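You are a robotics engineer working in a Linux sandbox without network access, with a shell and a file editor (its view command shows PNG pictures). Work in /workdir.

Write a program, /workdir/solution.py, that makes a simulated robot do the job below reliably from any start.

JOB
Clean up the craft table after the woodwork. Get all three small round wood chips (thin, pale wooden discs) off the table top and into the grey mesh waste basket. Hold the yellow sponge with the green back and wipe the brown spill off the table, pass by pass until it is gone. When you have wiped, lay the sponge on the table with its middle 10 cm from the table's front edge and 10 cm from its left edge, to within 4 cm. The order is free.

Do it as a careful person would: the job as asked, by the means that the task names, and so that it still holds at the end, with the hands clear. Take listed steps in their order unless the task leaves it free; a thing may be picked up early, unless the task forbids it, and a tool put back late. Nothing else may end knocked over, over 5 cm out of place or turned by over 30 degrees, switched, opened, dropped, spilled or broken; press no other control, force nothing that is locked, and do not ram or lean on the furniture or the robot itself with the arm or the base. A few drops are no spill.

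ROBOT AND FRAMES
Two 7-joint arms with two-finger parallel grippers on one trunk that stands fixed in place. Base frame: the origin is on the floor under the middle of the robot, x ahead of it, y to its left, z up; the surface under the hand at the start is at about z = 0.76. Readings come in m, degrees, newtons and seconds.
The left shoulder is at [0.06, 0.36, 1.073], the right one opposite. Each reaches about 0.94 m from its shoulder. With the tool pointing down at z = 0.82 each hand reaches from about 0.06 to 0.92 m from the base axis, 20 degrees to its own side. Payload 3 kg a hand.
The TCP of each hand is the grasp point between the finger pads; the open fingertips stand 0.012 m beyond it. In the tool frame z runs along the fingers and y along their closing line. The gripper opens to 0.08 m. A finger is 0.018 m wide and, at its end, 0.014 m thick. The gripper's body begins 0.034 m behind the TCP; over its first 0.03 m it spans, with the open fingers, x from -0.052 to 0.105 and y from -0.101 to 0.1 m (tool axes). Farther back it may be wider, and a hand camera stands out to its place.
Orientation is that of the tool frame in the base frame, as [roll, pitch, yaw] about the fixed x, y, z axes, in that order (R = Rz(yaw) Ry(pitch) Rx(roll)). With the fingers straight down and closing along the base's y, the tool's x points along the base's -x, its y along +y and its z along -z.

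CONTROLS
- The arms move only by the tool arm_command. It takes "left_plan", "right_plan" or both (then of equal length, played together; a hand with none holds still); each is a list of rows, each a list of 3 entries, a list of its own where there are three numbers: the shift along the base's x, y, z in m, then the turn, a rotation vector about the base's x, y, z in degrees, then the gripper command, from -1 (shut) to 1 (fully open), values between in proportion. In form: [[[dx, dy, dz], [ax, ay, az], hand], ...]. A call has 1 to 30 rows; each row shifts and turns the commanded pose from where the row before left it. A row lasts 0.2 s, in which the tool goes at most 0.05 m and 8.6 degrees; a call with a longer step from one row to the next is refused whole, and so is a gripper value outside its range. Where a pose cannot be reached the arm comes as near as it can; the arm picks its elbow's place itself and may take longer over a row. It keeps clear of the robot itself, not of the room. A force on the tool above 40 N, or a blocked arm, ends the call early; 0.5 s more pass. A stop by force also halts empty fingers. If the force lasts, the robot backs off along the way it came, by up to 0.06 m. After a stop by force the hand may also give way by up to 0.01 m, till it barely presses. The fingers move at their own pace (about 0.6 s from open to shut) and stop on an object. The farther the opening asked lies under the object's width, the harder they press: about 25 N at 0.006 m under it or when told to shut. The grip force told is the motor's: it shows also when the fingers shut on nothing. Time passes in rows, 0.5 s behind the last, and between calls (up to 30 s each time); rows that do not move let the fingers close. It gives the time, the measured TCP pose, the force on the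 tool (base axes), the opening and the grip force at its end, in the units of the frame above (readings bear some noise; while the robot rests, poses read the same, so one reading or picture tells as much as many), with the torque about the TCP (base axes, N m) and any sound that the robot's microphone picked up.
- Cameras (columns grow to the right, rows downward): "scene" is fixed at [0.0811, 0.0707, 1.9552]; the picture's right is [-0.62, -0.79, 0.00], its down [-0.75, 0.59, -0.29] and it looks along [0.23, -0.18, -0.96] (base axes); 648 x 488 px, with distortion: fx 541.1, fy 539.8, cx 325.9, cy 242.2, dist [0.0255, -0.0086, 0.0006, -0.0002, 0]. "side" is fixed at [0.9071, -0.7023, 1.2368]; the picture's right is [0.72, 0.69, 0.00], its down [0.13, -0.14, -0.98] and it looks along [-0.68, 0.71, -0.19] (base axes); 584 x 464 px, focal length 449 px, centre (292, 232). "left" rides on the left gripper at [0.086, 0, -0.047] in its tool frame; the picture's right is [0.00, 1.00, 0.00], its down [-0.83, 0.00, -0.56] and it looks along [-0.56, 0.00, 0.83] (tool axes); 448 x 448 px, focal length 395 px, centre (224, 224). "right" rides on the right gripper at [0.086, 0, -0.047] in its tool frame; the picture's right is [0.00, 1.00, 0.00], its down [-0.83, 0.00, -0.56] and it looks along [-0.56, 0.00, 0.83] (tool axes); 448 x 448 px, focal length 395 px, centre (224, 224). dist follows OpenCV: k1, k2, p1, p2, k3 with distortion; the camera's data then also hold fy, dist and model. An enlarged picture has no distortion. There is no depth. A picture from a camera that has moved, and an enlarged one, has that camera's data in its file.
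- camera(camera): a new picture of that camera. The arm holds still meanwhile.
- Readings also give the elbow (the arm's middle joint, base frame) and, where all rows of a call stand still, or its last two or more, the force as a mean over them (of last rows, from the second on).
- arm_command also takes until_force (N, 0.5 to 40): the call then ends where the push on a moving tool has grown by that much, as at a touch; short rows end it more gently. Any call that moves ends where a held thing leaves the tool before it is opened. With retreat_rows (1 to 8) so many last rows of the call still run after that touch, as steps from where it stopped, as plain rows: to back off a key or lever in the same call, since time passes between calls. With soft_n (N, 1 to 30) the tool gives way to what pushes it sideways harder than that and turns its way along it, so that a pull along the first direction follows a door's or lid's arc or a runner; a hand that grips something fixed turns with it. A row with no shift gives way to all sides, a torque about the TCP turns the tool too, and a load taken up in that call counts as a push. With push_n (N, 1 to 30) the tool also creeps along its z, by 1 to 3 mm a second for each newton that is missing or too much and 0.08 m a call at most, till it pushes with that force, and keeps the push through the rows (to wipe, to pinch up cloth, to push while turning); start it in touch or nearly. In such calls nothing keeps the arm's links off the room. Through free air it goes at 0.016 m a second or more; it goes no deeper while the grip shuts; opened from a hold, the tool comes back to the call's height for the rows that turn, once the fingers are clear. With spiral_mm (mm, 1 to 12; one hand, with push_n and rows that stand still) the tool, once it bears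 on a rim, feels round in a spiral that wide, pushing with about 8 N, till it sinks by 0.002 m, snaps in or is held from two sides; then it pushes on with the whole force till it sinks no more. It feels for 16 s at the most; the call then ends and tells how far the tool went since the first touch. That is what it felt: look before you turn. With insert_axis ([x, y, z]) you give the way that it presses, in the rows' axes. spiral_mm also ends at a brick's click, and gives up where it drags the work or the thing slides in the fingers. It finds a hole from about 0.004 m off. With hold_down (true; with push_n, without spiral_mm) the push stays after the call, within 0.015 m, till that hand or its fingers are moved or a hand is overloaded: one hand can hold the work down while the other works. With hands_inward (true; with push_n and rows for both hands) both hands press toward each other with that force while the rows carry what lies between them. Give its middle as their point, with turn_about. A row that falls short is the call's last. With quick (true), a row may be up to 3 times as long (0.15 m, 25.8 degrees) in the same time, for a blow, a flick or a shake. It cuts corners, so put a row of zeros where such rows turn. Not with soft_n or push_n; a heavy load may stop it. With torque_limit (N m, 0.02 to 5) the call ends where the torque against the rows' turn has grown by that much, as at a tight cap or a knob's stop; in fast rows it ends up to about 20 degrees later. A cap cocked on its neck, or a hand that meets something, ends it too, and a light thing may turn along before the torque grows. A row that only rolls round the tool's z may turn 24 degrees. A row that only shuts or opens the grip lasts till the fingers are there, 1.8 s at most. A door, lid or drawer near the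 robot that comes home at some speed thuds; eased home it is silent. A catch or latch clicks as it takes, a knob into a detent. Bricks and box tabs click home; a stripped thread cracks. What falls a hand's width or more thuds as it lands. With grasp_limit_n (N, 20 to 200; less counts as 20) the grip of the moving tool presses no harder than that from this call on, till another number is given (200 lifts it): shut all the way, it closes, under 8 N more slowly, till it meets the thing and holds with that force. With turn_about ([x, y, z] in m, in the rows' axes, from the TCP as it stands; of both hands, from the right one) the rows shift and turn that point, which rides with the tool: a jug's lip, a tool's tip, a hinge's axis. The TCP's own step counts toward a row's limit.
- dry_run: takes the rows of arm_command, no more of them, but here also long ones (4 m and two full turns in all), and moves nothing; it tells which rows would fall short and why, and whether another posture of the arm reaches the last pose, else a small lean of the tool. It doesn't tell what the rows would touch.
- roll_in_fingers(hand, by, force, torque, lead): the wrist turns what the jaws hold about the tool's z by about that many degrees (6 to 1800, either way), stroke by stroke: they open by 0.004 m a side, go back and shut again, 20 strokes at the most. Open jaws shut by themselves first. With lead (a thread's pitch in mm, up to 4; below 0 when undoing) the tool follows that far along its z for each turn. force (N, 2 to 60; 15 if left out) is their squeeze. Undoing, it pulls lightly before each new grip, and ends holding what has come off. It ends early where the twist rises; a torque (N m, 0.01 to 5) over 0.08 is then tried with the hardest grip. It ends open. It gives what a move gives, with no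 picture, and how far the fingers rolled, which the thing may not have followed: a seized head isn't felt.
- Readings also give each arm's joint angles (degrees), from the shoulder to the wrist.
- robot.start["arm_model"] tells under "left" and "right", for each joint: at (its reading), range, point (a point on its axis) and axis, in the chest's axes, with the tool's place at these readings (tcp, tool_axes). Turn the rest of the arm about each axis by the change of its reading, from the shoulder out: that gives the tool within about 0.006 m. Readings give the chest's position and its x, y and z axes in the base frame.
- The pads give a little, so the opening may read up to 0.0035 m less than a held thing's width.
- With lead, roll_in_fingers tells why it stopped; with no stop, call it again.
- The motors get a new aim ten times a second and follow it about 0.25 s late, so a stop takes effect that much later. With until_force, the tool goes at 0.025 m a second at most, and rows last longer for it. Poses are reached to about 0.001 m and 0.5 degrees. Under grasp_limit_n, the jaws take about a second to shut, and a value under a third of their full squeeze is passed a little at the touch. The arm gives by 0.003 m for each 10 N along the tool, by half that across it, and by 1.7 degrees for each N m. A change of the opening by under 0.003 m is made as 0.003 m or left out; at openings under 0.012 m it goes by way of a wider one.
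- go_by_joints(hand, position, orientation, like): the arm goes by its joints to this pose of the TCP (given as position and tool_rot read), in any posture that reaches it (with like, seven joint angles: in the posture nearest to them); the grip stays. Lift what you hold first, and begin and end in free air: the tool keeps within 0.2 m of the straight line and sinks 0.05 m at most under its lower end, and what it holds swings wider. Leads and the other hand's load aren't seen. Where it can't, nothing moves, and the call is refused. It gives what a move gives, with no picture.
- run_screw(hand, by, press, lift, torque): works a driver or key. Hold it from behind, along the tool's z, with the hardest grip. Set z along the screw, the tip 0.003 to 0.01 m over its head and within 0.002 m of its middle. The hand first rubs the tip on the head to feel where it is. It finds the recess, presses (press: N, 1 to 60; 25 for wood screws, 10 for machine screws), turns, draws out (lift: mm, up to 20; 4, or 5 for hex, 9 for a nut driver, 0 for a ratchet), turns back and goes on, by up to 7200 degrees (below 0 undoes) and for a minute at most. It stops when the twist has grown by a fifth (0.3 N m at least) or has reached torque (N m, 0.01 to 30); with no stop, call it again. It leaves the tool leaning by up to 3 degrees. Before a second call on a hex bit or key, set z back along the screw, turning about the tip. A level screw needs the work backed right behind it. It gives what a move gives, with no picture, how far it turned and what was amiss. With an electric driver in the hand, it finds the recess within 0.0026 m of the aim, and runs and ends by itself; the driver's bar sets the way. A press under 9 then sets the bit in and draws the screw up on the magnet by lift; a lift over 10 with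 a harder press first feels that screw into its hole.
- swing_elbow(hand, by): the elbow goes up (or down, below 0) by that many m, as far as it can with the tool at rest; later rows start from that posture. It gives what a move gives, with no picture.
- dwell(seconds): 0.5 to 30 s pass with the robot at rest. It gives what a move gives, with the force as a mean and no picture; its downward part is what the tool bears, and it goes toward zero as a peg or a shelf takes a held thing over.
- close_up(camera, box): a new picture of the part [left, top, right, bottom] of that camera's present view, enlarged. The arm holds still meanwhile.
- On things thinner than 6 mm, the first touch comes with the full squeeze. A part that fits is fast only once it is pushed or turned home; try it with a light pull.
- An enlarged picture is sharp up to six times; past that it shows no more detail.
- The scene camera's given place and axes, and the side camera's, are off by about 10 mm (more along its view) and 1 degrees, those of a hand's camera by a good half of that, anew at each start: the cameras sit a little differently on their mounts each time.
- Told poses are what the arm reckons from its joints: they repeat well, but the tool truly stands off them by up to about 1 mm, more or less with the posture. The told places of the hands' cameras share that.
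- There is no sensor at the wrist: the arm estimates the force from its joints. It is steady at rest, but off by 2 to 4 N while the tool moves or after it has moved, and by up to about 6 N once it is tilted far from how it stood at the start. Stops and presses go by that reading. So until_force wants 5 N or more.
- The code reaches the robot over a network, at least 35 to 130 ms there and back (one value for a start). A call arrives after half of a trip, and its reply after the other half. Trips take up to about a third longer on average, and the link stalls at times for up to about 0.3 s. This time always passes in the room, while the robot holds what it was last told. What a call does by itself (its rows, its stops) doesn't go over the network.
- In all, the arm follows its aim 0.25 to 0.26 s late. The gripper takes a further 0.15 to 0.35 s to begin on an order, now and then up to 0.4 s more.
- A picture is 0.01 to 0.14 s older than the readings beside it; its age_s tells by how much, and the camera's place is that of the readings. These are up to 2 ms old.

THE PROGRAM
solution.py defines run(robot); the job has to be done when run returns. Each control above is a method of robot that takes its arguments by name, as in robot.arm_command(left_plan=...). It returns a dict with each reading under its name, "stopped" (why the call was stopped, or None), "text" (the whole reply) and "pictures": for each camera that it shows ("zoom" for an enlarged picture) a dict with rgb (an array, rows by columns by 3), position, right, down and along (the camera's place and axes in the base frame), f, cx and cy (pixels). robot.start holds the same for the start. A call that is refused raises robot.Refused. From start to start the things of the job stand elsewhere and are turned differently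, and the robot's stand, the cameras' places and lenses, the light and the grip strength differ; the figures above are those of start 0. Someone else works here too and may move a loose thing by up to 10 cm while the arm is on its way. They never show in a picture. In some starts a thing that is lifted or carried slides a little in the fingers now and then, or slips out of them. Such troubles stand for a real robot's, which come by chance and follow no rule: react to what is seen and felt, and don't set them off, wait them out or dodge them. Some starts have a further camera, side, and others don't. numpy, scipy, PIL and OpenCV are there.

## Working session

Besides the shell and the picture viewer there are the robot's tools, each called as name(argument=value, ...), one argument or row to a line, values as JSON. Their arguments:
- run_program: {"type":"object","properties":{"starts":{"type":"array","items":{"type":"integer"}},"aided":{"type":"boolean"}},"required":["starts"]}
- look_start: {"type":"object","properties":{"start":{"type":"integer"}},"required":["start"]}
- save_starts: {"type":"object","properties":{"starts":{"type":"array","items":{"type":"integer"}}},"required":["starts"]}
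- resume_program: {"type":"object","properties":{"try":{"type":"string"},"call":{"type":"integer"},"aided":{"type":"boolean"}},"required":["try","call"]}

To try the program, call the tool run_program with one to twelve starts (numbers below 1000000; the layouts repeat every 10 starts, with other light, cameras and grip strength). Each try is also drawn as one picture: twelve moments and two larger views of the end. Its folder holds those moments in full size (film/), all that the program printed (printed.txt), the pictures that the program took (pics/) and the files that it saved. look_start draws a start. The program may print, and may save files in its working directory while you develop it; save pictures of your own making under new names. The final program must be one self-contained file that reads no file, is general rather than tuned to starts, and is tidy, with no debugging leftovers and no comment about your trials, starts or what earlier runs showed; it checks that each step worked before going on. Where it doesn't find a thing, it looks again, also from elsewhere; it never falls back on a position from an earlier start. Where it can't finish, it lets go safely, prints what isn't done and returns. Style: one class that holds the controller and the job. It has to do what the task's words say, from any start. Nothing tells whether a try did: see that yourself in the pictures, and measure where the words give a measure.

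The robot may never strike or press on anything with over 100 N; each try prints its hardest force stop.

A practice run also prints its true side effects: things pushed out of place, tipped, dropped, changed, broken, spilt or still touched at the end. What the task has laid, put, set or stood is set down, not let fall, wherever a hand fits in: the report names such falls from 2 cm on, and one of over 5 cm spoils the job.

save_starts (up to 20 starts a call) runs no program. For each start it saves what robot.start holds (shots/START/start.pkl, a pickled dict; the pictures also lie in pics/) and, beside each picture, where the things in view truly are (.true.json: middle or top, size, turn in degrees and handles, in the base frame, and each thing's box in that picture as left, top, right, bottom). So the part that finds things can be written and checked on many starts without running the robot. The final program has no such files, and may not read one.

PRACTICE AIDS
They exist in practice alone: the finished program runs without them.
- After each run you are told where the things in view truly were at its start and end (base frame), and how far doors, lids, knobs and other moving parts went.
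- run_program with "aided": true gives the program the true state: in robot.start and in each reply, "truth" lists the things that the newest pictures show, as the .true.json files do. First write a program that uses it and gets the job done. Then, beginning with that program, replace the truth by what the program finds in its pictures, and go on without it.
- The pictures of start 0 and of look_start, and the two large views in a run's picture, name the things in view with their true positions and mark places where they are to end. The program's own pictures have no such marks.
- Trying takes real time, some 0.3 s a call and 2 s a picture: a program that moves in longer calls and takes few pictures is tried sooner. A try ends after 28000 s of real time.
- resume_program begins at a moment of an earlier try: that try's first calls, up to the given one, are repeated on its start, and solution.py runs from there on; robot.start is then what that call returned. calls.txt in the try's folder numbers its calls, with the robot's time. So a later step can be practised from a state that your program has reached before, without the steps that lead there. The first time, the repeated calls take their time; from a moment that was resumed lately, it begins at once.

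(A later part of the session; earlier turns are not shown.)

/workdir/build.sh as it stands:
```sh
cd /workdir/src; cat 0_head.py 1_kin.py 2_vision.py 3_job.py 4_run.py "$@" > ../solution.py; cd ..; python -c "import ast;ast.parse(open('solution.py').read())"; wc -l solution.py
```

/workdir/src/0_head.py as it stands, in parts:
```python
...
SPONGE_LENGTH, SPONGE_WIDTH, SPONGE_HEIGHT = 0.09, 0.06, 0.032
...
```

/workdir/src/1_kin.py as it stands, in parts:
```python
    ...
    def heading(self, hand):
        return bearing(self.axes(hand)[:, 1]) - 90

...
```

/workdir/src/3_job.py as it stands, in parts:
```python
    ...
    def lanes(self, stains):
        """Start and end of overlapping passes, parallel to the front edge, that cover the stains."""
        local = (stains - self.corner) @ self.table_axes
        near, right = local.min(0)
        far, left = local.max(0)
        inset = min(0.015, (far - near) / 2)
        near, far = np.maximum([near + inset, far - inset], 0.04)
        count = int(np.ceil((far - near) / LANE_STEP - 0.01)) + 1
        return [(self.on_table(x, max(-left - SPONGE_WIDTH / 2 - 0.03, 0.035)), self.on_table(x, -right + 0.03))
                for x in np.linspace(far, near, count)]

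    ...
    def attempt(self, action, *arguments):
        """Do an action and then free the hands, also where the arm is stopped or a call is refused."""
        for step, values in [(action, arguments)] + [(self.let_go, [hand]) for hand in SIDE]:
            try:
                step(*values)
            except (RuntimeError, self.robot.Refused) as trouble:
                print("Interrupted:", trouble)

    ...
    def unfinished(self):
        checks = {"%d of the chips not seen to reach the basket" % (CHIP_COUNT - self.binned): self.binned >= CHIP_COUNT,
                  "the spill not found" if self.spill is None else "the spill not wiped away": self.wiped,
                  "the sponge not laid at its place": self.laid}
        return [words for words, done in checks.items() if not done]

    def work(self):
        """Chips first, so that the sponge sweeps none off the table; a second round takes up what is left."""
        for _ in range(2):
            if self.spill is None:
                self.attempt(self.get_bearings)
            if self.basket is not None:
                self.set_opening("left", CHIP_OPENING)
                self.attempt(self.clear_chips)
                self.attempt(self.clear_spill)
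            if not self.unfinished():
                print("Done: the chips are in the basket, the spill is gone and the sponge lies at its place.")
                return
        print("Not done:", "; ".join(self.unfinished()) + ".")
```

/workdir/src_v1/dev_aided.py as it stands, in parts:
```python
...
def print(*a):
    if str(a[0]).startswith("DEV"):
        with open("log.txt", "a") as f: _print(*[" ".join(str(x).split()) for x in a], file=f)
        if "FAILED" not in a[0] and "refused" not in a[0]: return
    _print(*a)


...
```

```bash
cd /workdir; cut -c1-260 runs/006_start23/log.txt | grep -v picture
```

```text
   8.3 table_in (view) -> ([0.254, 0.396], [[1.0, 0.0], [0.0, 1.0]]) | L [0.414, 0.22, 1.302] 0.05 0.0
   9.9 table_in (view) -> ([0.254, 0.397], [[1.0, 0.0], [0.0, 1.0]]) | L [0.411, 0.246, 1.182] 0.05 0.1
  12.1 basket_in (view) -> [0.39, -0.256] | L [0.378, -0.028, 1.193] 0.05 0.0
  14.9 stains_in (view) -> (array(6688, 2), array(6688,)) | L [0.392, 0.197, 1.187] 0.05 0.0
  14.9 lanes (array(6255, 2)) -> (([0.37, 0.246], [0.37, 0.057]), ([0.346, 0.246], [0.346, 0.057]), ([0.322, 0.246], [0.322, 0.057])) | L [0.392, 0.197, 1.187] 0.05 0.0
  16.7 chips_in (view, ([0.244, -0.203], [0.704, 0.407]), 0.001) -> ((0.083, [0.271, 0.185]), (0.066, [0.385, -0.036]), (0.057, [0.477, -0.032])) | L [0.392, 0.197, 1.187] 0.05 0.0
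  16.7 find_chip () -> [0.271, 0.185] | L [0.392, 0.197, 1.187] 0.05 0.0
  16.7 basket_in (view) -> [0.39, -0.256] | L [0.392, 0.197, 1.187] 0.05 0.0
  16.7 chips_inside (view) -> 0 | L [0.392, 0.197, 1.187] 0.05 0.0
  16.7 plan_pinch (left, [0.271, 0.185]) -> {heading: -69.771, lean: -15.000, back: [-0.0, 0.0], spot: [0.454, 0.137], top: [0.454, 0.137, 1.14], joints: [37.668, -11.472, -3.944, 119.449, -9.549, 84.342, -33.904], margin: 0.100} | L [0.392, 0.197, 1.187] 0.05
  21.6 basket_in (view) -> [0.39, -0.256] | L [0.454, 0.136, 0.92] 0.05 0.1
  23.3 chips_in (view, ([0.231, 0.145], [0.311, 0.225]), 0.001) -> ((0.105, [0.27, 0.185])) | L [0.281, 0.156, 0.89] 0.05 0.1
  23.3 basket_in (view) -> [0.39, -0.256] | L [0.281, 0.156, 0.89] 0.05 0.1
  25.0 chips_in (view, ([0.23, 0.145], [0.31, 0.225]), 0.001) -> ((0.118, [0.27, 0.185])) | L [0.273, 0.176, 0.813] 0.05 0.2
  27.2 feel (left, [0.27, 0.186, 0.78], 0.005) -> False | L [0.27, 0.186, 0.78] 0.05 0.1
  30.4 STOP 27 arm_command stopped in row 13 (left hand): the force on the tool changed by as much as was asked; the commanded pose now lies on the row's line, as far along as t [-0.6, -0.1, -0.7] [0.2695, 0.1855, 0.7744]
  30.4 feel (left, [0.27, 0.186, 0.77], 0.001) -> True | L [0.27, 0.186, 0.774] 0.05 0.2
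  33.3 take_chip (left, [0.271, 0.185], {heading: -69.771, lean: -15.000, back: [-0.0, 0.0], spot: [0.454, 0.137], top: [0.454, 0.137, 1.14], joints: [37.668, -11.472, -3.944, 119.449, -9.549, 84.342, -33.904], margin: 0.100}) -> True | L [0.27, 0.186, 0.786] 
  36.2 plan_raise (left, [0.454, 0.137]) -> ([0.454, 0.137, 1.14], [[-0.327, 0.941, -0.09], [0.91, 0.34, 0.239], [0.255, -0.003, -0.967]]) | L [0.454, 0.137, 0.829] 0.0235 40.9
  42.5 basket_in (view) -> [0.39, -0.259] | L [0.416, -0.257, 1.095] 0.0235 40.9
  44.5 carry_chip (left, [0.454, 0.137]) -> True | L [0.415, -0.257, 1.095] 0.0503 0.0
  48.1 chips_in (view, ([0.244, -0.201], [0.704, 0.407]), 0.001) -> ((0.064, [0.477, -0.033]), (0.059, [0.385, -0.037]), (0.020, [0.261, 0.386])) | L [0.392, 0.197, 1.187] 0.0503 0.0
  48.1 find_chip () -> [0.477, -0.033] | L [0.392, 0.197, 1.187] 0.0503 0.0
  48.1 basket_in (view) -> [0.39, -0.256] | L [0.392, 0.197, 1.187] 0.0503 0.0
  48.1 chips_inside (view) -> 1 | L [0.392, 0.197, 1.187] 0.0503 0.0
  48.1 plan_pinch (left, [0.477, -0.033]) -> {heading: -88.302, lean: 0.000, back: [0.0, 0.0], spot: [0.494, 0.037], top: [0.494, 0.037, 1.14], joints: [5.98, -4.072, 29.85, 112.431, 2.149, 71.117, -53.222], margin: 0.057} | L [0.392, 0.197, 1.187] 0.0503 0.0
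  53.2 basket_in (view) -> [0.39, -0.259] | L [0.494, 0.036, 0.92] 0.0503 0.1
  54.4 chips_in (view, ([0.437, -0.073], [0.517, 0.007]), 0.001) -> ((0.118, [0.476, -0.03])) | L [0.477, -0.034, 0.891] 0.0503 0.0
  54.4 basket_in (view) -> [0.39, -0.256] | L [0.477, -0.034, 0.891] 0.0503 0.0
  55.6 chips_in (view, ([0.436, -0.07], [0.516, 0.01]), 0.001) -> ((0.075, [0.477, -0.031])) | L [0.475, -0.03, 0.812] 0.0503 0.0
  57.8 feel (left, [0.477, -0.031, 0.778], 0.005) -> False | L [0.478, -0.031, 0.779] 0.0503 0.1
  61.3 STOP 50 arm_command stopped in row 14 (left hand): the force on the tool changed by as much as was asked; the commanded pose now lies on the row's line, as far along as t [-1.3, 0.8, -0.3] [0.4776, -0.0308, 0.7726]
  61.3 feel (left, [0.477, -0.031, 0.768], 0.001) -> True | L [0.478, -0.031, 0.773] 0.0503 0.1
  64.2 take_chip (left, [0.477, -0.033], {heading: -88.302, lean: 0.000, back: [0.0, 0.0], spot: [0.494, 0.037], top: [0.494, 0.037, 1.14], joints: [5.98, -4.072, 29.85, 112.431, 2.149, 71.117, -53.222], margin: 0.057}) -> True | L [0.477, -0.031, 0.784] 0.023
  66.4 plan_raise (left, [0.494, 0.037]) -> ([0.494, 0.037, 1.14], [[-0.023, 1.0, -0.002], [1.0, 0.023, -0.004], [-0.003, -0.002, -1.0]]) | L [0.494, 0.036, 0.83] 0.0235 41.2
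  67.4 STOP 55 arm_command stopped in row 3 (left hand): the held thing left the tool; the commanded pose is now the measured one [-2.0, 1.2, -1.1] [0.4937, 0.0364, 0.9089]
  67.4 carry_chip (left, [0.494, 0.037]) -> False | L [0.494, 0.036, 0.909] 0.0 29.0
  67.4 basket_in (view) -> [0.39, -0.259] | L [0.494, 0.036, 0.909] 0.0 29.0
  67.4 chips_inside (view) -> 1 | L [0.494, 0.036, 0.909] 0.0 29.0
  73.5 chips_in (view, ([0.244, -0.202], [0.704, 0.407]), 0.001) -> ((0.063, [0.385, -0.036]), (0.038, [0.494, 0.035])) | L [0.392, 0.197, 1.187] 0.05 0.0
  73.5 find_chip () -> [0.385, -0.036] | L [0.392, 0.197, 1.187] 0.05 0.0
  73.5 basket_in (view) -> [0.39, -0.256] | L [0.392, 0.197, 1.187] 0.05 0.0
  73.5 chips_inside (view) -> 1 | L [0.392, 0.197, 1.187] 0.05 0.0
  73.5 plan_pinch (left, [0.385, -0.036]) -> {heading: -65.668, lean: 4.000, back: [-0.0, 0.0], spot: [0.434, 0.057], top: [0.434, 0.057, 1.14], joints: [42.505, -16.029, -3.734, 126.677, 0.852, 65.754, -27.102], margin: 0.056} | L [0.392, 0.197, 1.187] 0.05 0
  78.0 basket_in (view) -> [0.39, -0.259] | L [0.434, 0.057, 0.919] 0.05 0.1
  79.3 chips_in (view, ([0.345, -0.076], [0.425, 0.004]), 0.001) -> ((0.123, [0.383, -0.035])) | L [0.381, -0.028, 0.893] 0.05 0.0
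  79.3 basket_in (view) -> [0.39, -0.259] | L [0.381, -0.028, 0.893] 0.05 0.0
  80.8 chips_in (view, ([0.343, -0.075], [0.423, 0.005]), 0.001) -> ((0.070, [0.382, -0.036])) | L [0.382, -0.033, 0.812] 0.05 0.1
  83.0 feel (left, [0.382, -0.036, 0.779], 0.005) -> False | L [0.382, -0.036, 0.779] 0.05 0.0
  85.8 STOP 71 arm_command stopped in row 11 (left hand): the force on the tool changed by as much as was asked; the commanded pose now lies on the row's line, as far along as t [-1.0, 0.2, 0.0] [0.3825, -0.0364, 0.7731]
  85.8 feel (left, [0.382, -0.036, 0.769], 0.001) -> True | L [0.382, -0.036, 0.773] 0.05 0.1
  88.7 take_chip (left, [0.385, -0.036], {heading: -65.668, lean: 4.000, back: [-0.0, 0.0], spot: [0.434, 0.057], top: [0.434, 0.057, 1.14], joints: [42.505, -16.029, -3.734, 126.677, 0.852, 65.754, -27.102], margin: 0.056}) -> True | L [0.383, -0.036, 0.785] 
  91.0 plan_raise (left, [0.434, 0.057]) -> ([0.434, 0.057, 1.14], [[-0.411, 0.912, 0.019], [0.909, 0.411, -0.068], [-0.07, -0.01, -0.998]]) | L [0.434, 0.057, 0.83] 0.0235 40.4
  96.6 basket_in (view) -> [0.39, -0.259] | L [0.377, -0.237, 1.094] 0.0235 41.1
  98.7 carry_chip (left, [0.434, 0.057]) -> True | L [0.378, -0.237, 1.095] 0.0503 0.1
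 101.8 chips_in (view, ([0.244, -0.203], [0.704, 0.407]), 0.001) -> ((0.042, [0.494, 0.035])) | L [0.392, 0.197, 1.187] 0.0503 0.0
 101.8 find_chip () -> [0.494, 0.035] | L [0.392, 0.197, 1.187] 0.0503 0.0
 101.8 basket_in (view) -> [0.39, -0.256] | L [0.392, 0.197, 1.187] 0.0503 0.0
 101.8 chips_inside (view) -> 2 | L [0.392, 0.197, 1.187] 0.0503 0.0
 101.8 plan_pinch (left, [0.494, 0.035]) -> {heading: -36.787, lean: 0.000, back: [0.0, 0.0], spot: [0.494, 0.037], top: [0.494, 0.037, 1.14], joints: [36.714, -3.513, -0.034, 112.432, 0.004, 71.084, -0.099], margin: 0.076} | L [0.392, 0.197, 1.187] 0.0503 0.0
 106.7 basket_in (view) -> [0.387, -0.259] | L [0.494, 0.036, 0.92] 0.0503 0.1
 107.8 chips_in (view, ([0.454, -0.005], [0.534, 0.075]), 0.001) -> ((0.108, [0.493, 0.037])) | L [0.494, 0.035, 0.892] 0.0503 0.1
 107.8 basket_in (view) -> [0.387, -0.259] | L [0.494, 0.035, 0.892] 0.0503 0.1
 110.1 chips_in (view, ([0.453, -0.003], [0.533, 0.077]), 0.001) -> ((0.110, [0.493, 0.037])) | L [0.492, 0.036, 0.812] 0.0503 0.1
 112.2 feel (left, [0.493, 0.037, 0.778], 0.005) -> False | L [0.493, 0.037, 0.778] 0.0503 0.1
 115.5 STOP 94 arm_command stopped in row 13 (left hand): the force on the tool changed by as much as was asked; the commanded pose now lies on the row's line, as far along as t [-0.4, -0.4, 0.6] [0.4931, 0.0371, 0.7726]
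 115.5 feel (left, [0.493, 0.037, 0.768], 0.001) -> True | L [0.493, 0.037, 0.773] 0.0503 0.1
 118.3 take_chip (left, [0.494, 0.035], {heading: -36.787, lean: 0.000, back: [0.0, 0.0], spot: [0.494, 0.037], top: [0.494, 0.037, 1.14], joints: [36.714, -3.513, -0.034, 112.432, 0.004, 71.084, -0.099], margin: 0.076}) -> True | L [0.494, 0.038, 0.785] 0.023
 120.1 plan_raise (left, [0.494, 0.037]) -> ([0.494, 0.037, 1.14], [[-0.797, 0.605, 0.002], [0.605, 0.797, 0.0], [-0.002, 0.002, -1.0]]) | L [0.494, 0.037, 0.83] 0.0235 40.8
 126.0 basket_in (view) -> [0.39, -0.259] | L [0.373, -0.281, 1.095] 0.0235 41.0
 128.1 carry_chip (left, [0.494, 0.037]) -> True | L [0.373, -0.281, 1.095] 0.0503 0.1
 132.9 sponge_in (view) -> ([0.385, 0.233], 3.366) | L [0.393, 0.197, 1.187] 0.0799 0.0
 132.9 inspect ([0.354, 0.297]) -> ([0.385, 0.233], 3.366) | L [0.393, 0.197, 1.187] 0.0799 0.0
 132.9 basket_in (view) -> [0.39, -0.256] | L [0.393, 0.197, 1.187] 0.0799 0.0
 132.9 plan_work (([0.354, 0.297], [0.37, 0.246], [0.37, 0.057], [0.346, 0.246], [0.346, 0.057], [0.322, 0.246], [0.322, 0.057])) -> (0.000, -12.000) | L [0.393, 0.197, 1.187] 0.0799 0.0
 132.9 plan_grip (([0.385, 0.233], 3.366), -12.000, 0.000) -> {heading: 3.366, top: [0.414, 0.222, 1.14], joints: [18.37, -24.87, 0.543, 132.089, 4.77, 83.938, 21.246], margin: 0.100, crowding: 0.000} | L [0.393, 0.197, 1.187] 0.0799 0.0
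 136.2 sponge_in (view) -> ([0.384, 0.234], 3.180) | L [0.385, 0.233, 0.908] 0.0799 0.1
 137.3 sponge_in (view) -> ([0.383, 0.234], 3.013) | L [0.383, 0.234, 0.847] 0.0799 0.0
 141.2 feel (left, [0.383, 0.234, 0.787], 0.005) -> False | L [0.383, 0.234, 0.788] 0.0799 0.0
 143.5 take_sponge (([0.385, 0.233], 3.366), -12.000, {heading: 3.366, top: [0.414, 0.222, 1.14], joints: [18.37, -24.87, 0.543, 132.089, 4.77, 83.938, 21.246], margin: 0.100, crowding: 0.000}) -> True | L [0.382, 0.234, 0.826] 0.0435 5.6
 147.9 STOP 120 arm_command stopped in row 11 (left hand): the force on the tool changed by as much as was asked; the commanded pose now lies on the row's line, as far along as t [-0.5, 0.0, 1.7] [0.3702, 0.246, 0.7868]
 147.9 feel (left, [0.37, 0.246, 0.779], 0.003) -> True | L [0.37, 0.246, 0.787] 0.0435 6.0
 147.9 set_down ([0.37, 0.246], [[-0.978, 0.0, -0.208], [0.0, 1.0, 0.0], [0.208, 0.0, -0.978]]) -> True | L [0.37, 0.246, 0.787] 0.0435 6.0
 159.2 STOP 125 arm_command stopped in row 11 (left hand): the force on the tool changed by as much as was asked; the commanded pose now lies on the row's line, as far along as t [-0.6, 1.7, 1.3] [0.3461, 0.245, 0.7864]
 159.2 feel (left, [0.346, 0.246, 0.779], 0.003) -> True | L [0.346, 0.245, 0.786] 0.0435 6.1
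 159.2 set_down ([0.346, 0.246], [[-0.978, 0.0, -0.208], [0.0, 1.0, 0.0], [0.208, 0.0, -0.978]]) -> True | L [0.346, 0.245, 0.786] 0.0435 6.1
 170.6 STOP 130 arm_command stopped in row 11 (left hand): the force on the tool changed by as much as was asked; the commanded pose now lies on the row's line, as far along as t [-1.3, 0.3, 0.9] [0.3221, 0.2452, 0.7857]
 170.6 feel (left, [0.322, 0.246, 0.779], 0.003) -> True | L [0.322, 0.245, 0.786] 0.0435 5.6
 170.6 set_down ([0.322, 0.246], [[-0.978, 0.0, -0.208], [0.0, 1.0, 0.0], [0.208, 0.0, -0.978]]) -> True | L [0.322, 0.245, 0.786] 0.0435 5.6
 177.4 wipe ([[-0.978, 0.0, -0.208], [0.0, 1.0, 0.0], [0.208, 0.0, -0.978]]) -> True | L [0.323, 0.243, 0.78] 0.0439 6.9
 182.2 STOP 135 arm_command stopped in row 11 (left hand): the force on the tool changed by as much as was asked; the commanded pose now lies on the row's line, as far along as t [-0.6, -0.3, 1.1] [0.3545, 0.297, 0.7869]
 182.2 feel (left, [0.354, 0.297, 0.779], 0.003) -> True | L [0.354, 0.297, 0.787] 0.0435 6.9
 182.2 set_down ([0.354, 0.297], [[-0.978, 0.0, -0.208], [0.0, 1.0, 0.0], [0.208, 0.0, -0.978]]) -> True | L [0.354, 0.297, 0.787] 0.0435 6.9
 189.1 stains_in (view) -> (array(322, 2), array(322,)) | L [0.392, 0.197, 1.188] 0.0796 0.2
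 189.1 sponge_in (view) -> ([0.355, 0.294], 180.000) | L [0.392, 0.197, 1.188] 0.0796 0.2
 189.1 inspect ([0.354, 0.297]) -> ([0.355, 0.294], 180.000) | L [0.392, 0.197, 1.188] 0.0796 0.2
```

View /workdir/runs/006_start23/film.png

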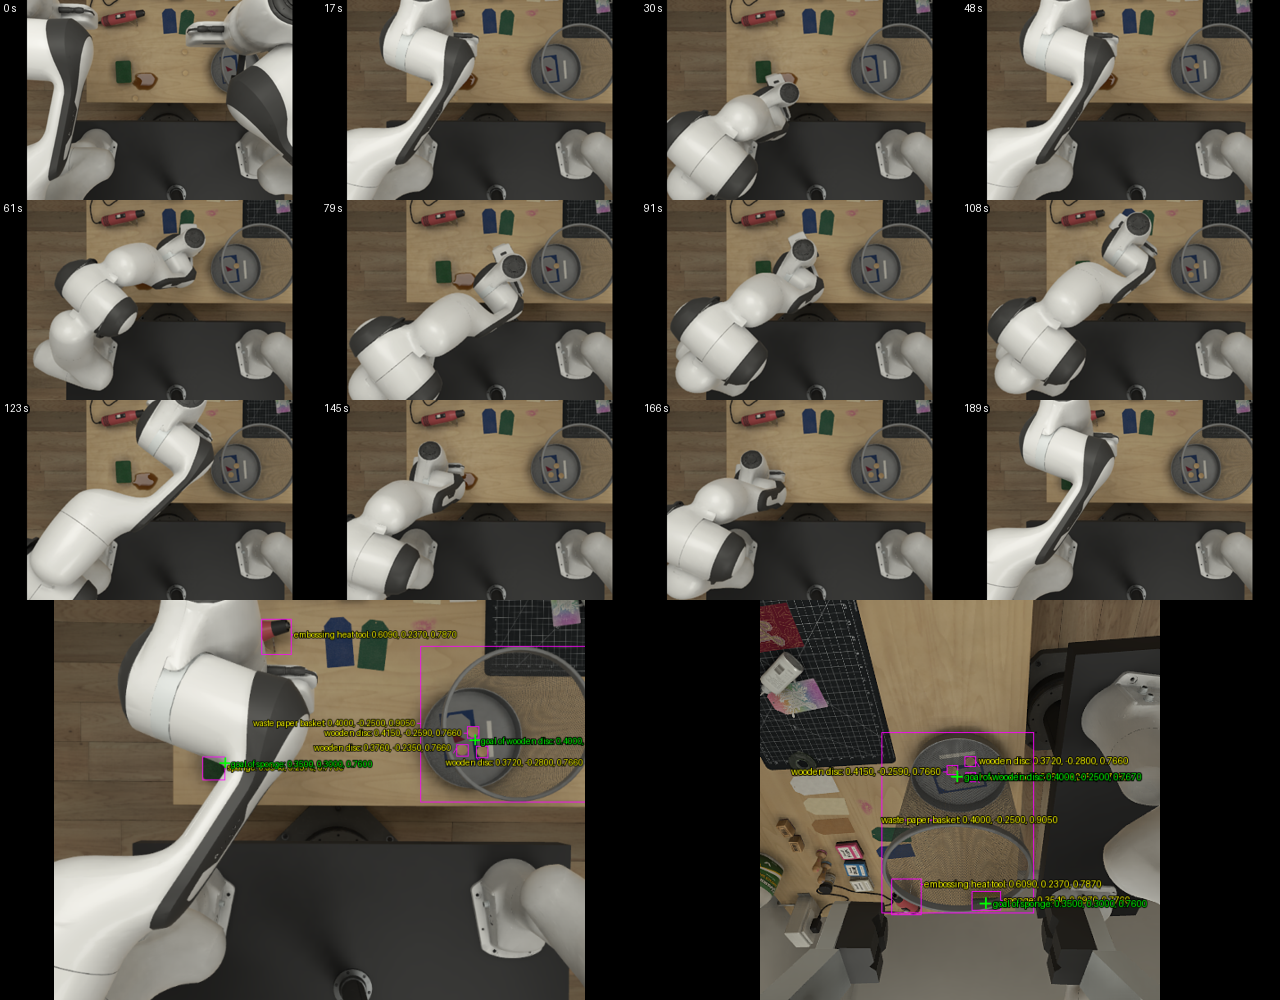

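```bash
cd /workdir; python - <<'EOF'
s=open('src/3_job.py').read()
s=s.replace("max(-left - SPONGE_WIDTH / 2 - 0.03, 0.035)","max(-left - SPONGE_WIDTH / 2 - 0.04, 0.035)")
a=s.index("            if not self.unfinished():")
s=s[:a]+'''            if not self.unfinished():
                break
        self.attempt(self.park, "left")
        if self.unfinished():
            print("Not done:", "; ".join(self.unfinished()) + ".")
        else:
            print("Done: the chips are in the basket, the spill is gone and the sponge lies at its place.")
'''
open('src/3_job.py','w').write(s)
EOF
sh build.sh dev_log.py
cat > ev.sh <<'EOF'
for r in $(ls -d runs/$1_start* | sort -t t -k3 -n); do echo "== $r"; grep -E "RAISED|REFUSED|-> False|-> None|STOP" $r/log.txt | grep -vE "feel .*-> False|as much as was asked" | sed -E 's/\{heading.*\}\)/)/; s/\[\[.*\]\]//' | cut -c1-${2:-170}; done
EOF
```

```text
953 solution.py
```

run_program(
  starts=[21,22,24,25,27,28,29,30,31,32,33,34],
)

```text
start 21: the program ran to its end; ended at 171 s after 121 calls; force stops 0; side effects: none; picture: runs/007_start21/film.png
truly, at the start (base frame, m): wooden disc middle [0.503, -0.012, 0.762], turned 108.0 degrees; waste paper basket middle [0.425, -0.276, 0.905], turned 11.0 degrees; wooden disc middle [0.542, 0.124, 0.762], turned 66.0 degrees; wooden disc middle [0.329, -0.004, 0.762], turned -103.0 degrees; sponge middle [0.428, 0.337, 0.776]; table front strip top [0.435, -0.45, 0.76], turned -90.0 degrees
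truly, at the end (base frame, m): wooden disc middle [0.411, -0.29, 0.766], turned 101.0 degrees; waste paper basket middle [0.425, -0.276, 0.905], turned 11.0 degrees; wooden disc middle [0.41, -0.246, 0.766], turned 33.0 degrees; wooden disc middle [0.45, -0.271, 0.766], turned -107.0 degrees; sponge middle [0.401, 0.35, 0.776]; table front strip top [0.435, -0.45, 0.76], turned -90.0 degrees
truly, parts that move: heat tool switch slides from 0 (shut) to 10 (open) mm: -0 at the start, -0 to -0 on the way, -0 at the end
Done: the chips are in the basket, the spill is gone and the sponge lies at its place.

start 22: the program ran to its end; ended at 166 s after 122 calls; force stops 0; side effects: none; picture: runs/007_start22/film.png
truly, at the start (base frame, m): wooden disc middle [0.436, -0.074, 0.762], turned -5.0 degrees; waste paper basket middle [0.369, -0.284, 0.905], turned 7.0 degrees; wooden disc middle [0.457, 0.002, 0.762], turned 158.0 degrees; wooden disc middle [0.262, 0.128, 0.762], turned 73.0 degrees; sponge middle [0.468, 0.29, 0.776]; table front strip top [0.385, -0.5, 0.76], turned -90.0 degrees
truly, at the end (base frame, m): wooden disc middle [0.399, -0.281, 0.766], turned 12.0 degrees; waste paper basket middle [0.369, -0.284, 0.905], turned 7.0 degrees; wooden disc middle [0.358, -0.304, 0.766], turned 134.0 degrees; wooden disc middle [0.36, -0.264, 0.766], turned 58.0 degrees; sponge middle [0.351, 0.301, 0.776]; table front strip top [0.385, -0.5, 0.76], turned -90.0 degrees
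truly, parts that move: heat tool switch slides from 0 (shut) to 10 (open) mm: -0 at the start, -0 to -0 on the way, -0 at the end
Done: the chips are in the basket, the spill is gone and the sponge lies at its place.

start 24: the program ran to its end; ended at 176 s after 122 calls; force stops 0; side effects: none; picture: runs/007_start24/film.png
truly, at the start (base frame, m): wooden disc middle [0.402, -0.118, 0.762], turned 89.0 degrees; waste paper basket middle [0.366, -0.305, 0.905], turned -164.0 degrees; wooden disc middle [0.344, -0.016, 0.762], turned 13.0 degrees; wooden disc middle [0.491, -0.036, 0.762], turned 162.0 degrees; sponge middle [0.461, 0.256, 0.776]; table front strip top [0.385, -0.55, 0.76], turned -90.0 degrees
truly, at the end (base frame, m): wooden disc middle [0.352, -0.328, 0.766], turned 106.0 degrees; waste paper basket middle [0.366, -0.305, 0.905], turned -164.0 degrees; wooden disc middle [0.353, -0.289, 0.766], turned 0.0 degrees; wooden disc middle [0.39, -0.313, 0.766], turned 141.0 degrees; sponge middle [0.349, 0.249, 0.776]; table front strip top [0.385, -0.55, 0.76], turned -90.0 degrees
truly, parts that move: heat tool switch slides from 0 (shut) to 10 (open) mm: -0 at the start, -0 to -0 on the way, -0 at the end
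Done: the chips are in the basket, the spill is gone and the sponge lies at its place.

start 25: the program ran to its end; ended at 206 s after 145 calls; force stops 0; side effects: none; picture: runs/007_start25/film.png
truly, at the start (base frame, m): wooden disc middle [0.267, -0.176, 0.762], turned -125.0 degrees; waste paper basket middle [0.323, -0.466, 0.905], turned -109.0 degrees; wooden disc middle [0.297, -0.046, 0.762], turned -122.0 degrees; wooden disc middle [0.307, -0.137, 0.762], turned -169.0 degrees; sponge middle [0.443, 0.26, 0.776]; table front strip top [0.335, -0.55, 0.76], turned -90.0 degrees; gift box middle [0.946, -0.08, 1.271], turned -99.0 degrees; patterned paper pad middle [0.942, -0.29, 1.234], turned -88.0 degrees; blue ribbon reel middle [0.906, -0.45, 1.237], turned -93.0 degrees; heat tool switch middle [0.557, 0.2, 0.833], slid to -0.0 (shut 0.0, open 0.01); spray bottle trigger middle [0.937, 0.044, 0.985], turned to -0.0 degrees (shut 0.0, open 20.0)
truly, at the end (base frame, m): wooden disc middle [0.307, -0.49, 0.766], turned -137.0 degrees; waste paper basket middle [0.323, -0.466, 0.905], turned -109.0 degrees; wooden disc middle [0.344, -0.469, 0.766], turned -135.0 degrees; wooden disc middle [0.306, -0.446, 0.766], turned -180.0 degrees; sponge middle [0.305, 0.257, 0.776]; table front strip top [0.335, -0.55, 0.76], turned -90.0 degrees
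truly, parts that move: heat tool switch slides from 0 (shut) to 10 (open) mm: -0 at the start, -0 to -0 on the way, -0 at the end; spray bottle trigger turns from 0 (shut) to 20 (open) degrees: -0 at the start, -0 to -0 on the way, -0 at the end
Done: the chips are in the basket, the spill is gone and the sponge lies at its place.

start 27: the program ran to its end; ended at 167 s after 121 calls; force stops 0; side effects: none; picture: runs/007_start27/film.png
truly, at the start (base frame, m): wooden disc middle [0.369, -0.021, 0.762], turned -51.0 degrees; waste paper basket middle [0.324, -0.226, 0.905], turned 97.0 degrees; wooden disc middle [0.323, 0.02, 0.762], turned 101.0 degrees; wooden disc middle [0.366, 0.141, 0.762], turned -122.0 degrees; sponge middle [0.441, 0.06, 0.776]; box lid middle [0.946, 0.18, 1.282], turned -84.0 degrees; gift box middle [0.946, 0.18, 1.256], turned -84.0 degrees
truly, at the end (base frame, m): wooden disc middle [0.314, -0.202, 0.766], turned -37.0 degrees; waste paper basket middle [0.324, -0.226, 0.905], turned 97.0 degrees; wooden disc middle [0.312, -0.247, 0.766], turned 85.0 degrees; wooden disc middle [0.352, -0.227, 0.766], turned -150.0 degrees; sponge middle [0.302, 0.356, 0.776]; table front strip top [0.335, -0.45, 0.76], turned -90.0 degrees
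truly, parts that move: heat tool switch slides from 0 (shut) to 10 (open) mm: -0 at the start, -0 to -0 on the way, -0 at the end
Done: the chips are in the basket, the spill is gone and the sponge lies at its place.

start 28: the program ran to its end; ended at 183 s after 124 calls; force stops 0; side effects: none; picture: runs/007_start28/film.png
truly, at the start (base frame, m): wooden disc middle [0.401, -0.017, 0.762], turned -25.0 degrees; waste paper basket middle [0.493, -0.333, 0.905], turned -7.0 degrees; wooden disc middle [0.609, -0.154, 0.762], turned -72.0 degrees; wooden disc middle [0.529, -0.115, 0.762], turned -130.0 degrees; sponge middle [0.584, 0.074, 0.776]; table front strip top [0.485, -0.5, 0.76], turned -90.0 degrees
truly, at the end (base frame, m): wooden disc middle [0.488, -0.313, 0.766], turned -31.0 degrees; waste paper basket middle [0.493, -0.333, 0.905], turned -7.0 degrees; wooden disc middle [0.479, -0.353, 0.766], turned -48.0 degrees; wooden disc middle [0.477, -0.307, 0.77], turned -124.0 degrees; sponge middle [0.458, 0.287, 0.776]; table front strip top [0.485, -0.5, 0.76], turned -90.0 degrees
truly, parts that move: heat tool switch slides from 0 (shut) to 10 (open) mm: -0 at the start, -0 to -0 on the way, -0 at the end
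Done: the chips are in the basket, the spill is gone and the sponge lies at its place.

start 29: the program ran to its end; ended at 197 s after 130 calls; force stops 0; side effects: none; picture: runs/007_start29/film.png
truly, at the start (base frame, m): wooden disc middle [0.394, 0.115, 0.762], turned 105.0 degrees; waste paper basket middle [0.312, -0.443, 0.905], turned -171.0 degrees; wooden disc middle [0.223, -0.011, 0.762], turned -22.0 degrees; wooden disc middle [0.398, -0.089, 0.762], turned -103.0 degrees; sponge middle [0.375, 0.299, 0.776]; patterned paper pad middle [0.942, -0.24, 1.234], turned -88.0 degrees
truly, at the end (base frame, m): wooden disc middle [0.3, -0.42, 0.766], turned 65.0 degrees; waste paper basket middle [0.312, -0.443, 0.905], turned -171.0 degrees; wooden disc middle [0.341, -0.418, 0.766], turned 44.0 degrees; wooden disc middle [0.3, -0.468, 0.766], turned -124.0 degrees; sponge middle [0.303, 0.295, 0.776]; table front strip top [0.335, -0.5, 0.76], turned -90.0 degrees
truly, parts that move: heat tool switch slides from 0 (shut) to 10 (open) mm: -0 at the start, -0 to -0 on the way, -0 at the end
Done: the chips are in the basket, the spill is gone and the sponge lies at its place.

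start 30: the program ran to its end; ended at 170 s after 121 calls; force stops 0; side effects: none; picture: runs/007_start30/film.png
truly, at the start (base frame, m): wooden disc middle [0.392, -0.042, 0.762], turned 157.0 degrees; waste paper basket middle [0.354, -0.272, 0.905], turned 179.0 degrees; wooden disc middle [0.503, -0.086, 0.762], turned -33.0 degrees; wooden disc middle [0.485, 0.004, 0.762], turned -165.0 degrees; sponge middle [0.451, 0.306, 0.776]
truly, at the end (base frame, m): wooden disc middle [0.342, -0.254, 0.766], turned 157.0 degrees; waste paper basket middle [0.354, -0.272, 0.905], turned 179.0 degrees; wooden disc middle [0.342, -0.298, 0.766], turned -9.0 degrees; wooden disc middle [0.38, -0.28, 0.766], turned 172.0 degrees; sponge middle [0.354, 0.298, 0.776]; table front strip top [0.385, -0.5, 0.76], turned -90.0 degrees
truly, parts that move: heat tool switch slides from 0 (shut) to 10 (open) mm: -0 at the start, -0 to -0 on the way, -0 at the end
Done: the chips are in the basket, the spill is gone and the sponge lies at its place.

start 31: the program ran to its end; ended at 176 s after 121 calls; force stops 0; side effects: none; picture: runs/007_start31/film.png
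truly, at the start (base frame, m): wooden disc middle [0.503, -0.012, 0.762], turned 108.0 degrees; waste paper basket middle [0.425, -0.276, 0.905], turned 11.0 degrees; wooden disc middle [0.542, 0.124, 0.762], turned 66.0 degrees; wooden disc middle [0.329, -0.004, 0.762], turned -103.0 degrees; sponge middle [0.428, 0.337, 0.776]
truly, at the end (base frame, m): wooden disc middle [0.419, -0.313, 0.766], turned 90.0 degrees; waste paper basket middle [0.425, -0.276, 0.905], turned 11.0 degrees; wooden disc middle [0.457, -0.292, 0.766], turned 34.0 degrees; wooden disc middle [0.42, -0.269, 0.766], turned -106.0 degrees; sponge middle [0.404, 0.345, 0.776]; table front strip top [0.435, -0.45, 0.76], turned -90.0 degrees
truly, parts that move: heat tool switch slides from 0 (shut) to 10 (open) mm: -0 at the start, -0 to -0 on the way, -0 at the end
Done: the chips are in the basket, the spill is gone and the sponge lies at its place.

start 32: the program ran to its end; ended at 176 s after 122 calls; force stops 0; side effects: none; picture: runs/007_start32/film.png
truly, at the start (base frame, m): wooden disc middle [0.436, -0.074, 0.762], turned -5.0 degrees; waste paper basket middle [0.369, -0.284, 0.905], turned 7.0 degrees; wooden disc middle [0.457, 0.002, 0.762], turned 158.0 degrees; wooden disc middle [0.262, 0.128, 0.762], turned 73.0 degrees; sponge middle [0.468, 0.29, 0.776]
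truly, at the end (base frame, m): wooden disc middle [0.357, -0.254, 0.766], turned 9.0 degrees; waste paper basket middle [0.369, -0.284, 0.905], turned 7.0 degrees; wooden disc middle [0.357, -0.298, 0.766], turned 135.0 degrees; wooden disc middle [0.396, -0.278, 0.766], turned 61.0 degrees; sponge middle [0.354, 0.292, 0.776]; table front strip top [0.385, -0.5, 0.76], turned -90.0 degrees
truly, parts that move: heat tool switch slides from 0 (shut) to 10 (open) mm: -0 at the start, -0 to -0 on the way, -0 at the end
Done: the chips are in the basket, the spill is gone and the sponge lies at its place.

start 33: the program ran to its end; ended at 172 s after 121 calls; force stops 0; side effects: none; picture: runs/007_start33/film.png
truly, at the start (base frame, m): wooden disc middle [0.475, -0.03, 0.762], turned -115.0 degrees; waste paper basket middle [0.4, -0.25, 0.905], turned -90.0 degrees; wooden disc middle [0.269, 0.186, 0.762], turned -129.0 degrees; wooden disc middle [0.382, -0.034, 0.762], turned -36.0 degrees; sponge middle [0.383, 0.235, 0.776]
truly, at the end (base frame, m): wooden disc middle [0.383, -0.273, 0.766], turned -89.0 degrees; waste paper basket middle [0.4, -0.25, 0.905], turned -90.0 degrees; wooden disc middle [0.417, -0.252, 0.766], turned -119.0 degrees; wooden disc middle [0.38, -0.229, 0.766], turned -33.0 degrees; sponge middle [0.356, 0.297, 0.776]; table front strip top [0.385, -0.5, 0.76], turned -90.0 degrees
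truly, parts that move: heat tool switch slides from 0 (shut) to 10 (open) mm: -0 at the start, -0 to -0 on the way, -0 at the end
Done: the chips are in the basket, the spill is gone and the sponge lies at its place.

start 34: the program ran to its end; ended at 172 s after 121 calls; force stops 0; side effects: none; picture: runs/007_start34/film.png
truly, at the start (base frame, m): wooden disc middle [0.402, -0.118, 0.762], turned 89.0 degrees; waste paper basket middle [0.366, -0.305, 0.905], turned -164.0 degrees; wooden disc middle [0.344, -0.016, 0.762], turned 13.0 degrees; wooden disc middle [0.491, -0.036, 0.762], turned 162.0 degrees; sponge middle [0.461, 0.256, 0.776]
truly, at the end (base frame, m): wooden disc middle [0.391, -0.293, 0.766], turned 111.0 degrees; waste paper basket middle [0.366, -0.305, 0.905], turned -164.0 degrees; wooden disc middle [0.351, -0.316, 0.766], turned -2.0 degrees; wooden disc middle [0.353, -0.271, 0.766], turned 139.0 degrees; sponge middle [0.355, 0.25, 0.776]; table front strip top [0.385, -0.55, 0.76], turned -90.0 degrees
truly, parts that move: heat tool switch slides from 0 (shut) to 10 (open) mm: -0 at the start, -0 to -0 on the way, -0 at the end
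Done: the chips are in the basket, the spill is gone and the sponge lies at its place.
```

```bash
cd /workdir && ls && sh ev.sh 007 200
```

```text
base_exp.py
build.sh
ds.py
e1.py
e2.py
e3.py
e4.py
e5.py
e6.py
e7.py
e8.py
e9.py
ev.sh
kin.py
m.png
mont.py
moved.py
pics
runs
sheet.py
sheet2.py
sheet_a.png
sheet_b.png
sheet_c.png
sheet_l.png
shots
solution.py
src
src_v1
start0
t1.py
t2.py
t3.py
t4.py
topng.py
== runs/007_start21
== runs/007_start22
 113.1 STOP 96 arm_command stopped in row 1 (left hand): the held thing left the tool; the commanded pose is now the measured one [2.6, -1.5, 3.4] [0.469, 0.2898, 0.7877]
== runs/007_start24
== runs/007_start25
  42.8 STOP 33 arm_command stopped in row 1 (left hand): the held thing left the tool; the commanded pose is now the measured one [-0.2, -0.5, 0.4] [0.3244, -0.05, 1.1395]
  42.8 carry_chip (left, [0.324, -0.042]) -> False | L [0.324, -0.05, 1.14] 0.0 18.1
 149.4 STOP 118 arm_command stopped in row 1 (left hand): the held thing left the tool; the commanded pose is now the measured one [-2.6, 0.6, 4.0] [0.4435, 0.2603, 0.7878]
 153.6 STOP 121 arm_command stopped in row 5 (left hand): the held thing left the tool; the commanded pose is now the measured one [-1.1, 0.8, 0.9] [0.3204, 0.2228, 0.8118]
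== runs/007_start27
== runs/007_start28
== runs/007_start29
  41.9 STOP 33 arm_command stopped in row 13 (left hand): the held thing left the tool; the commanded pose is now the measured one [0.1, 0.4, -2.7] [0.3348, -0.3696, 1.1241]
  41.9 carry_chip (left, [0.324, -0.024]) -> False | L [0.335, -0.37, 1.124] 0.0 18.9
== runs/007_start30
== runs/007_start31
== runs/007_start32
== runs/007_start33
== runs/007_start34
```

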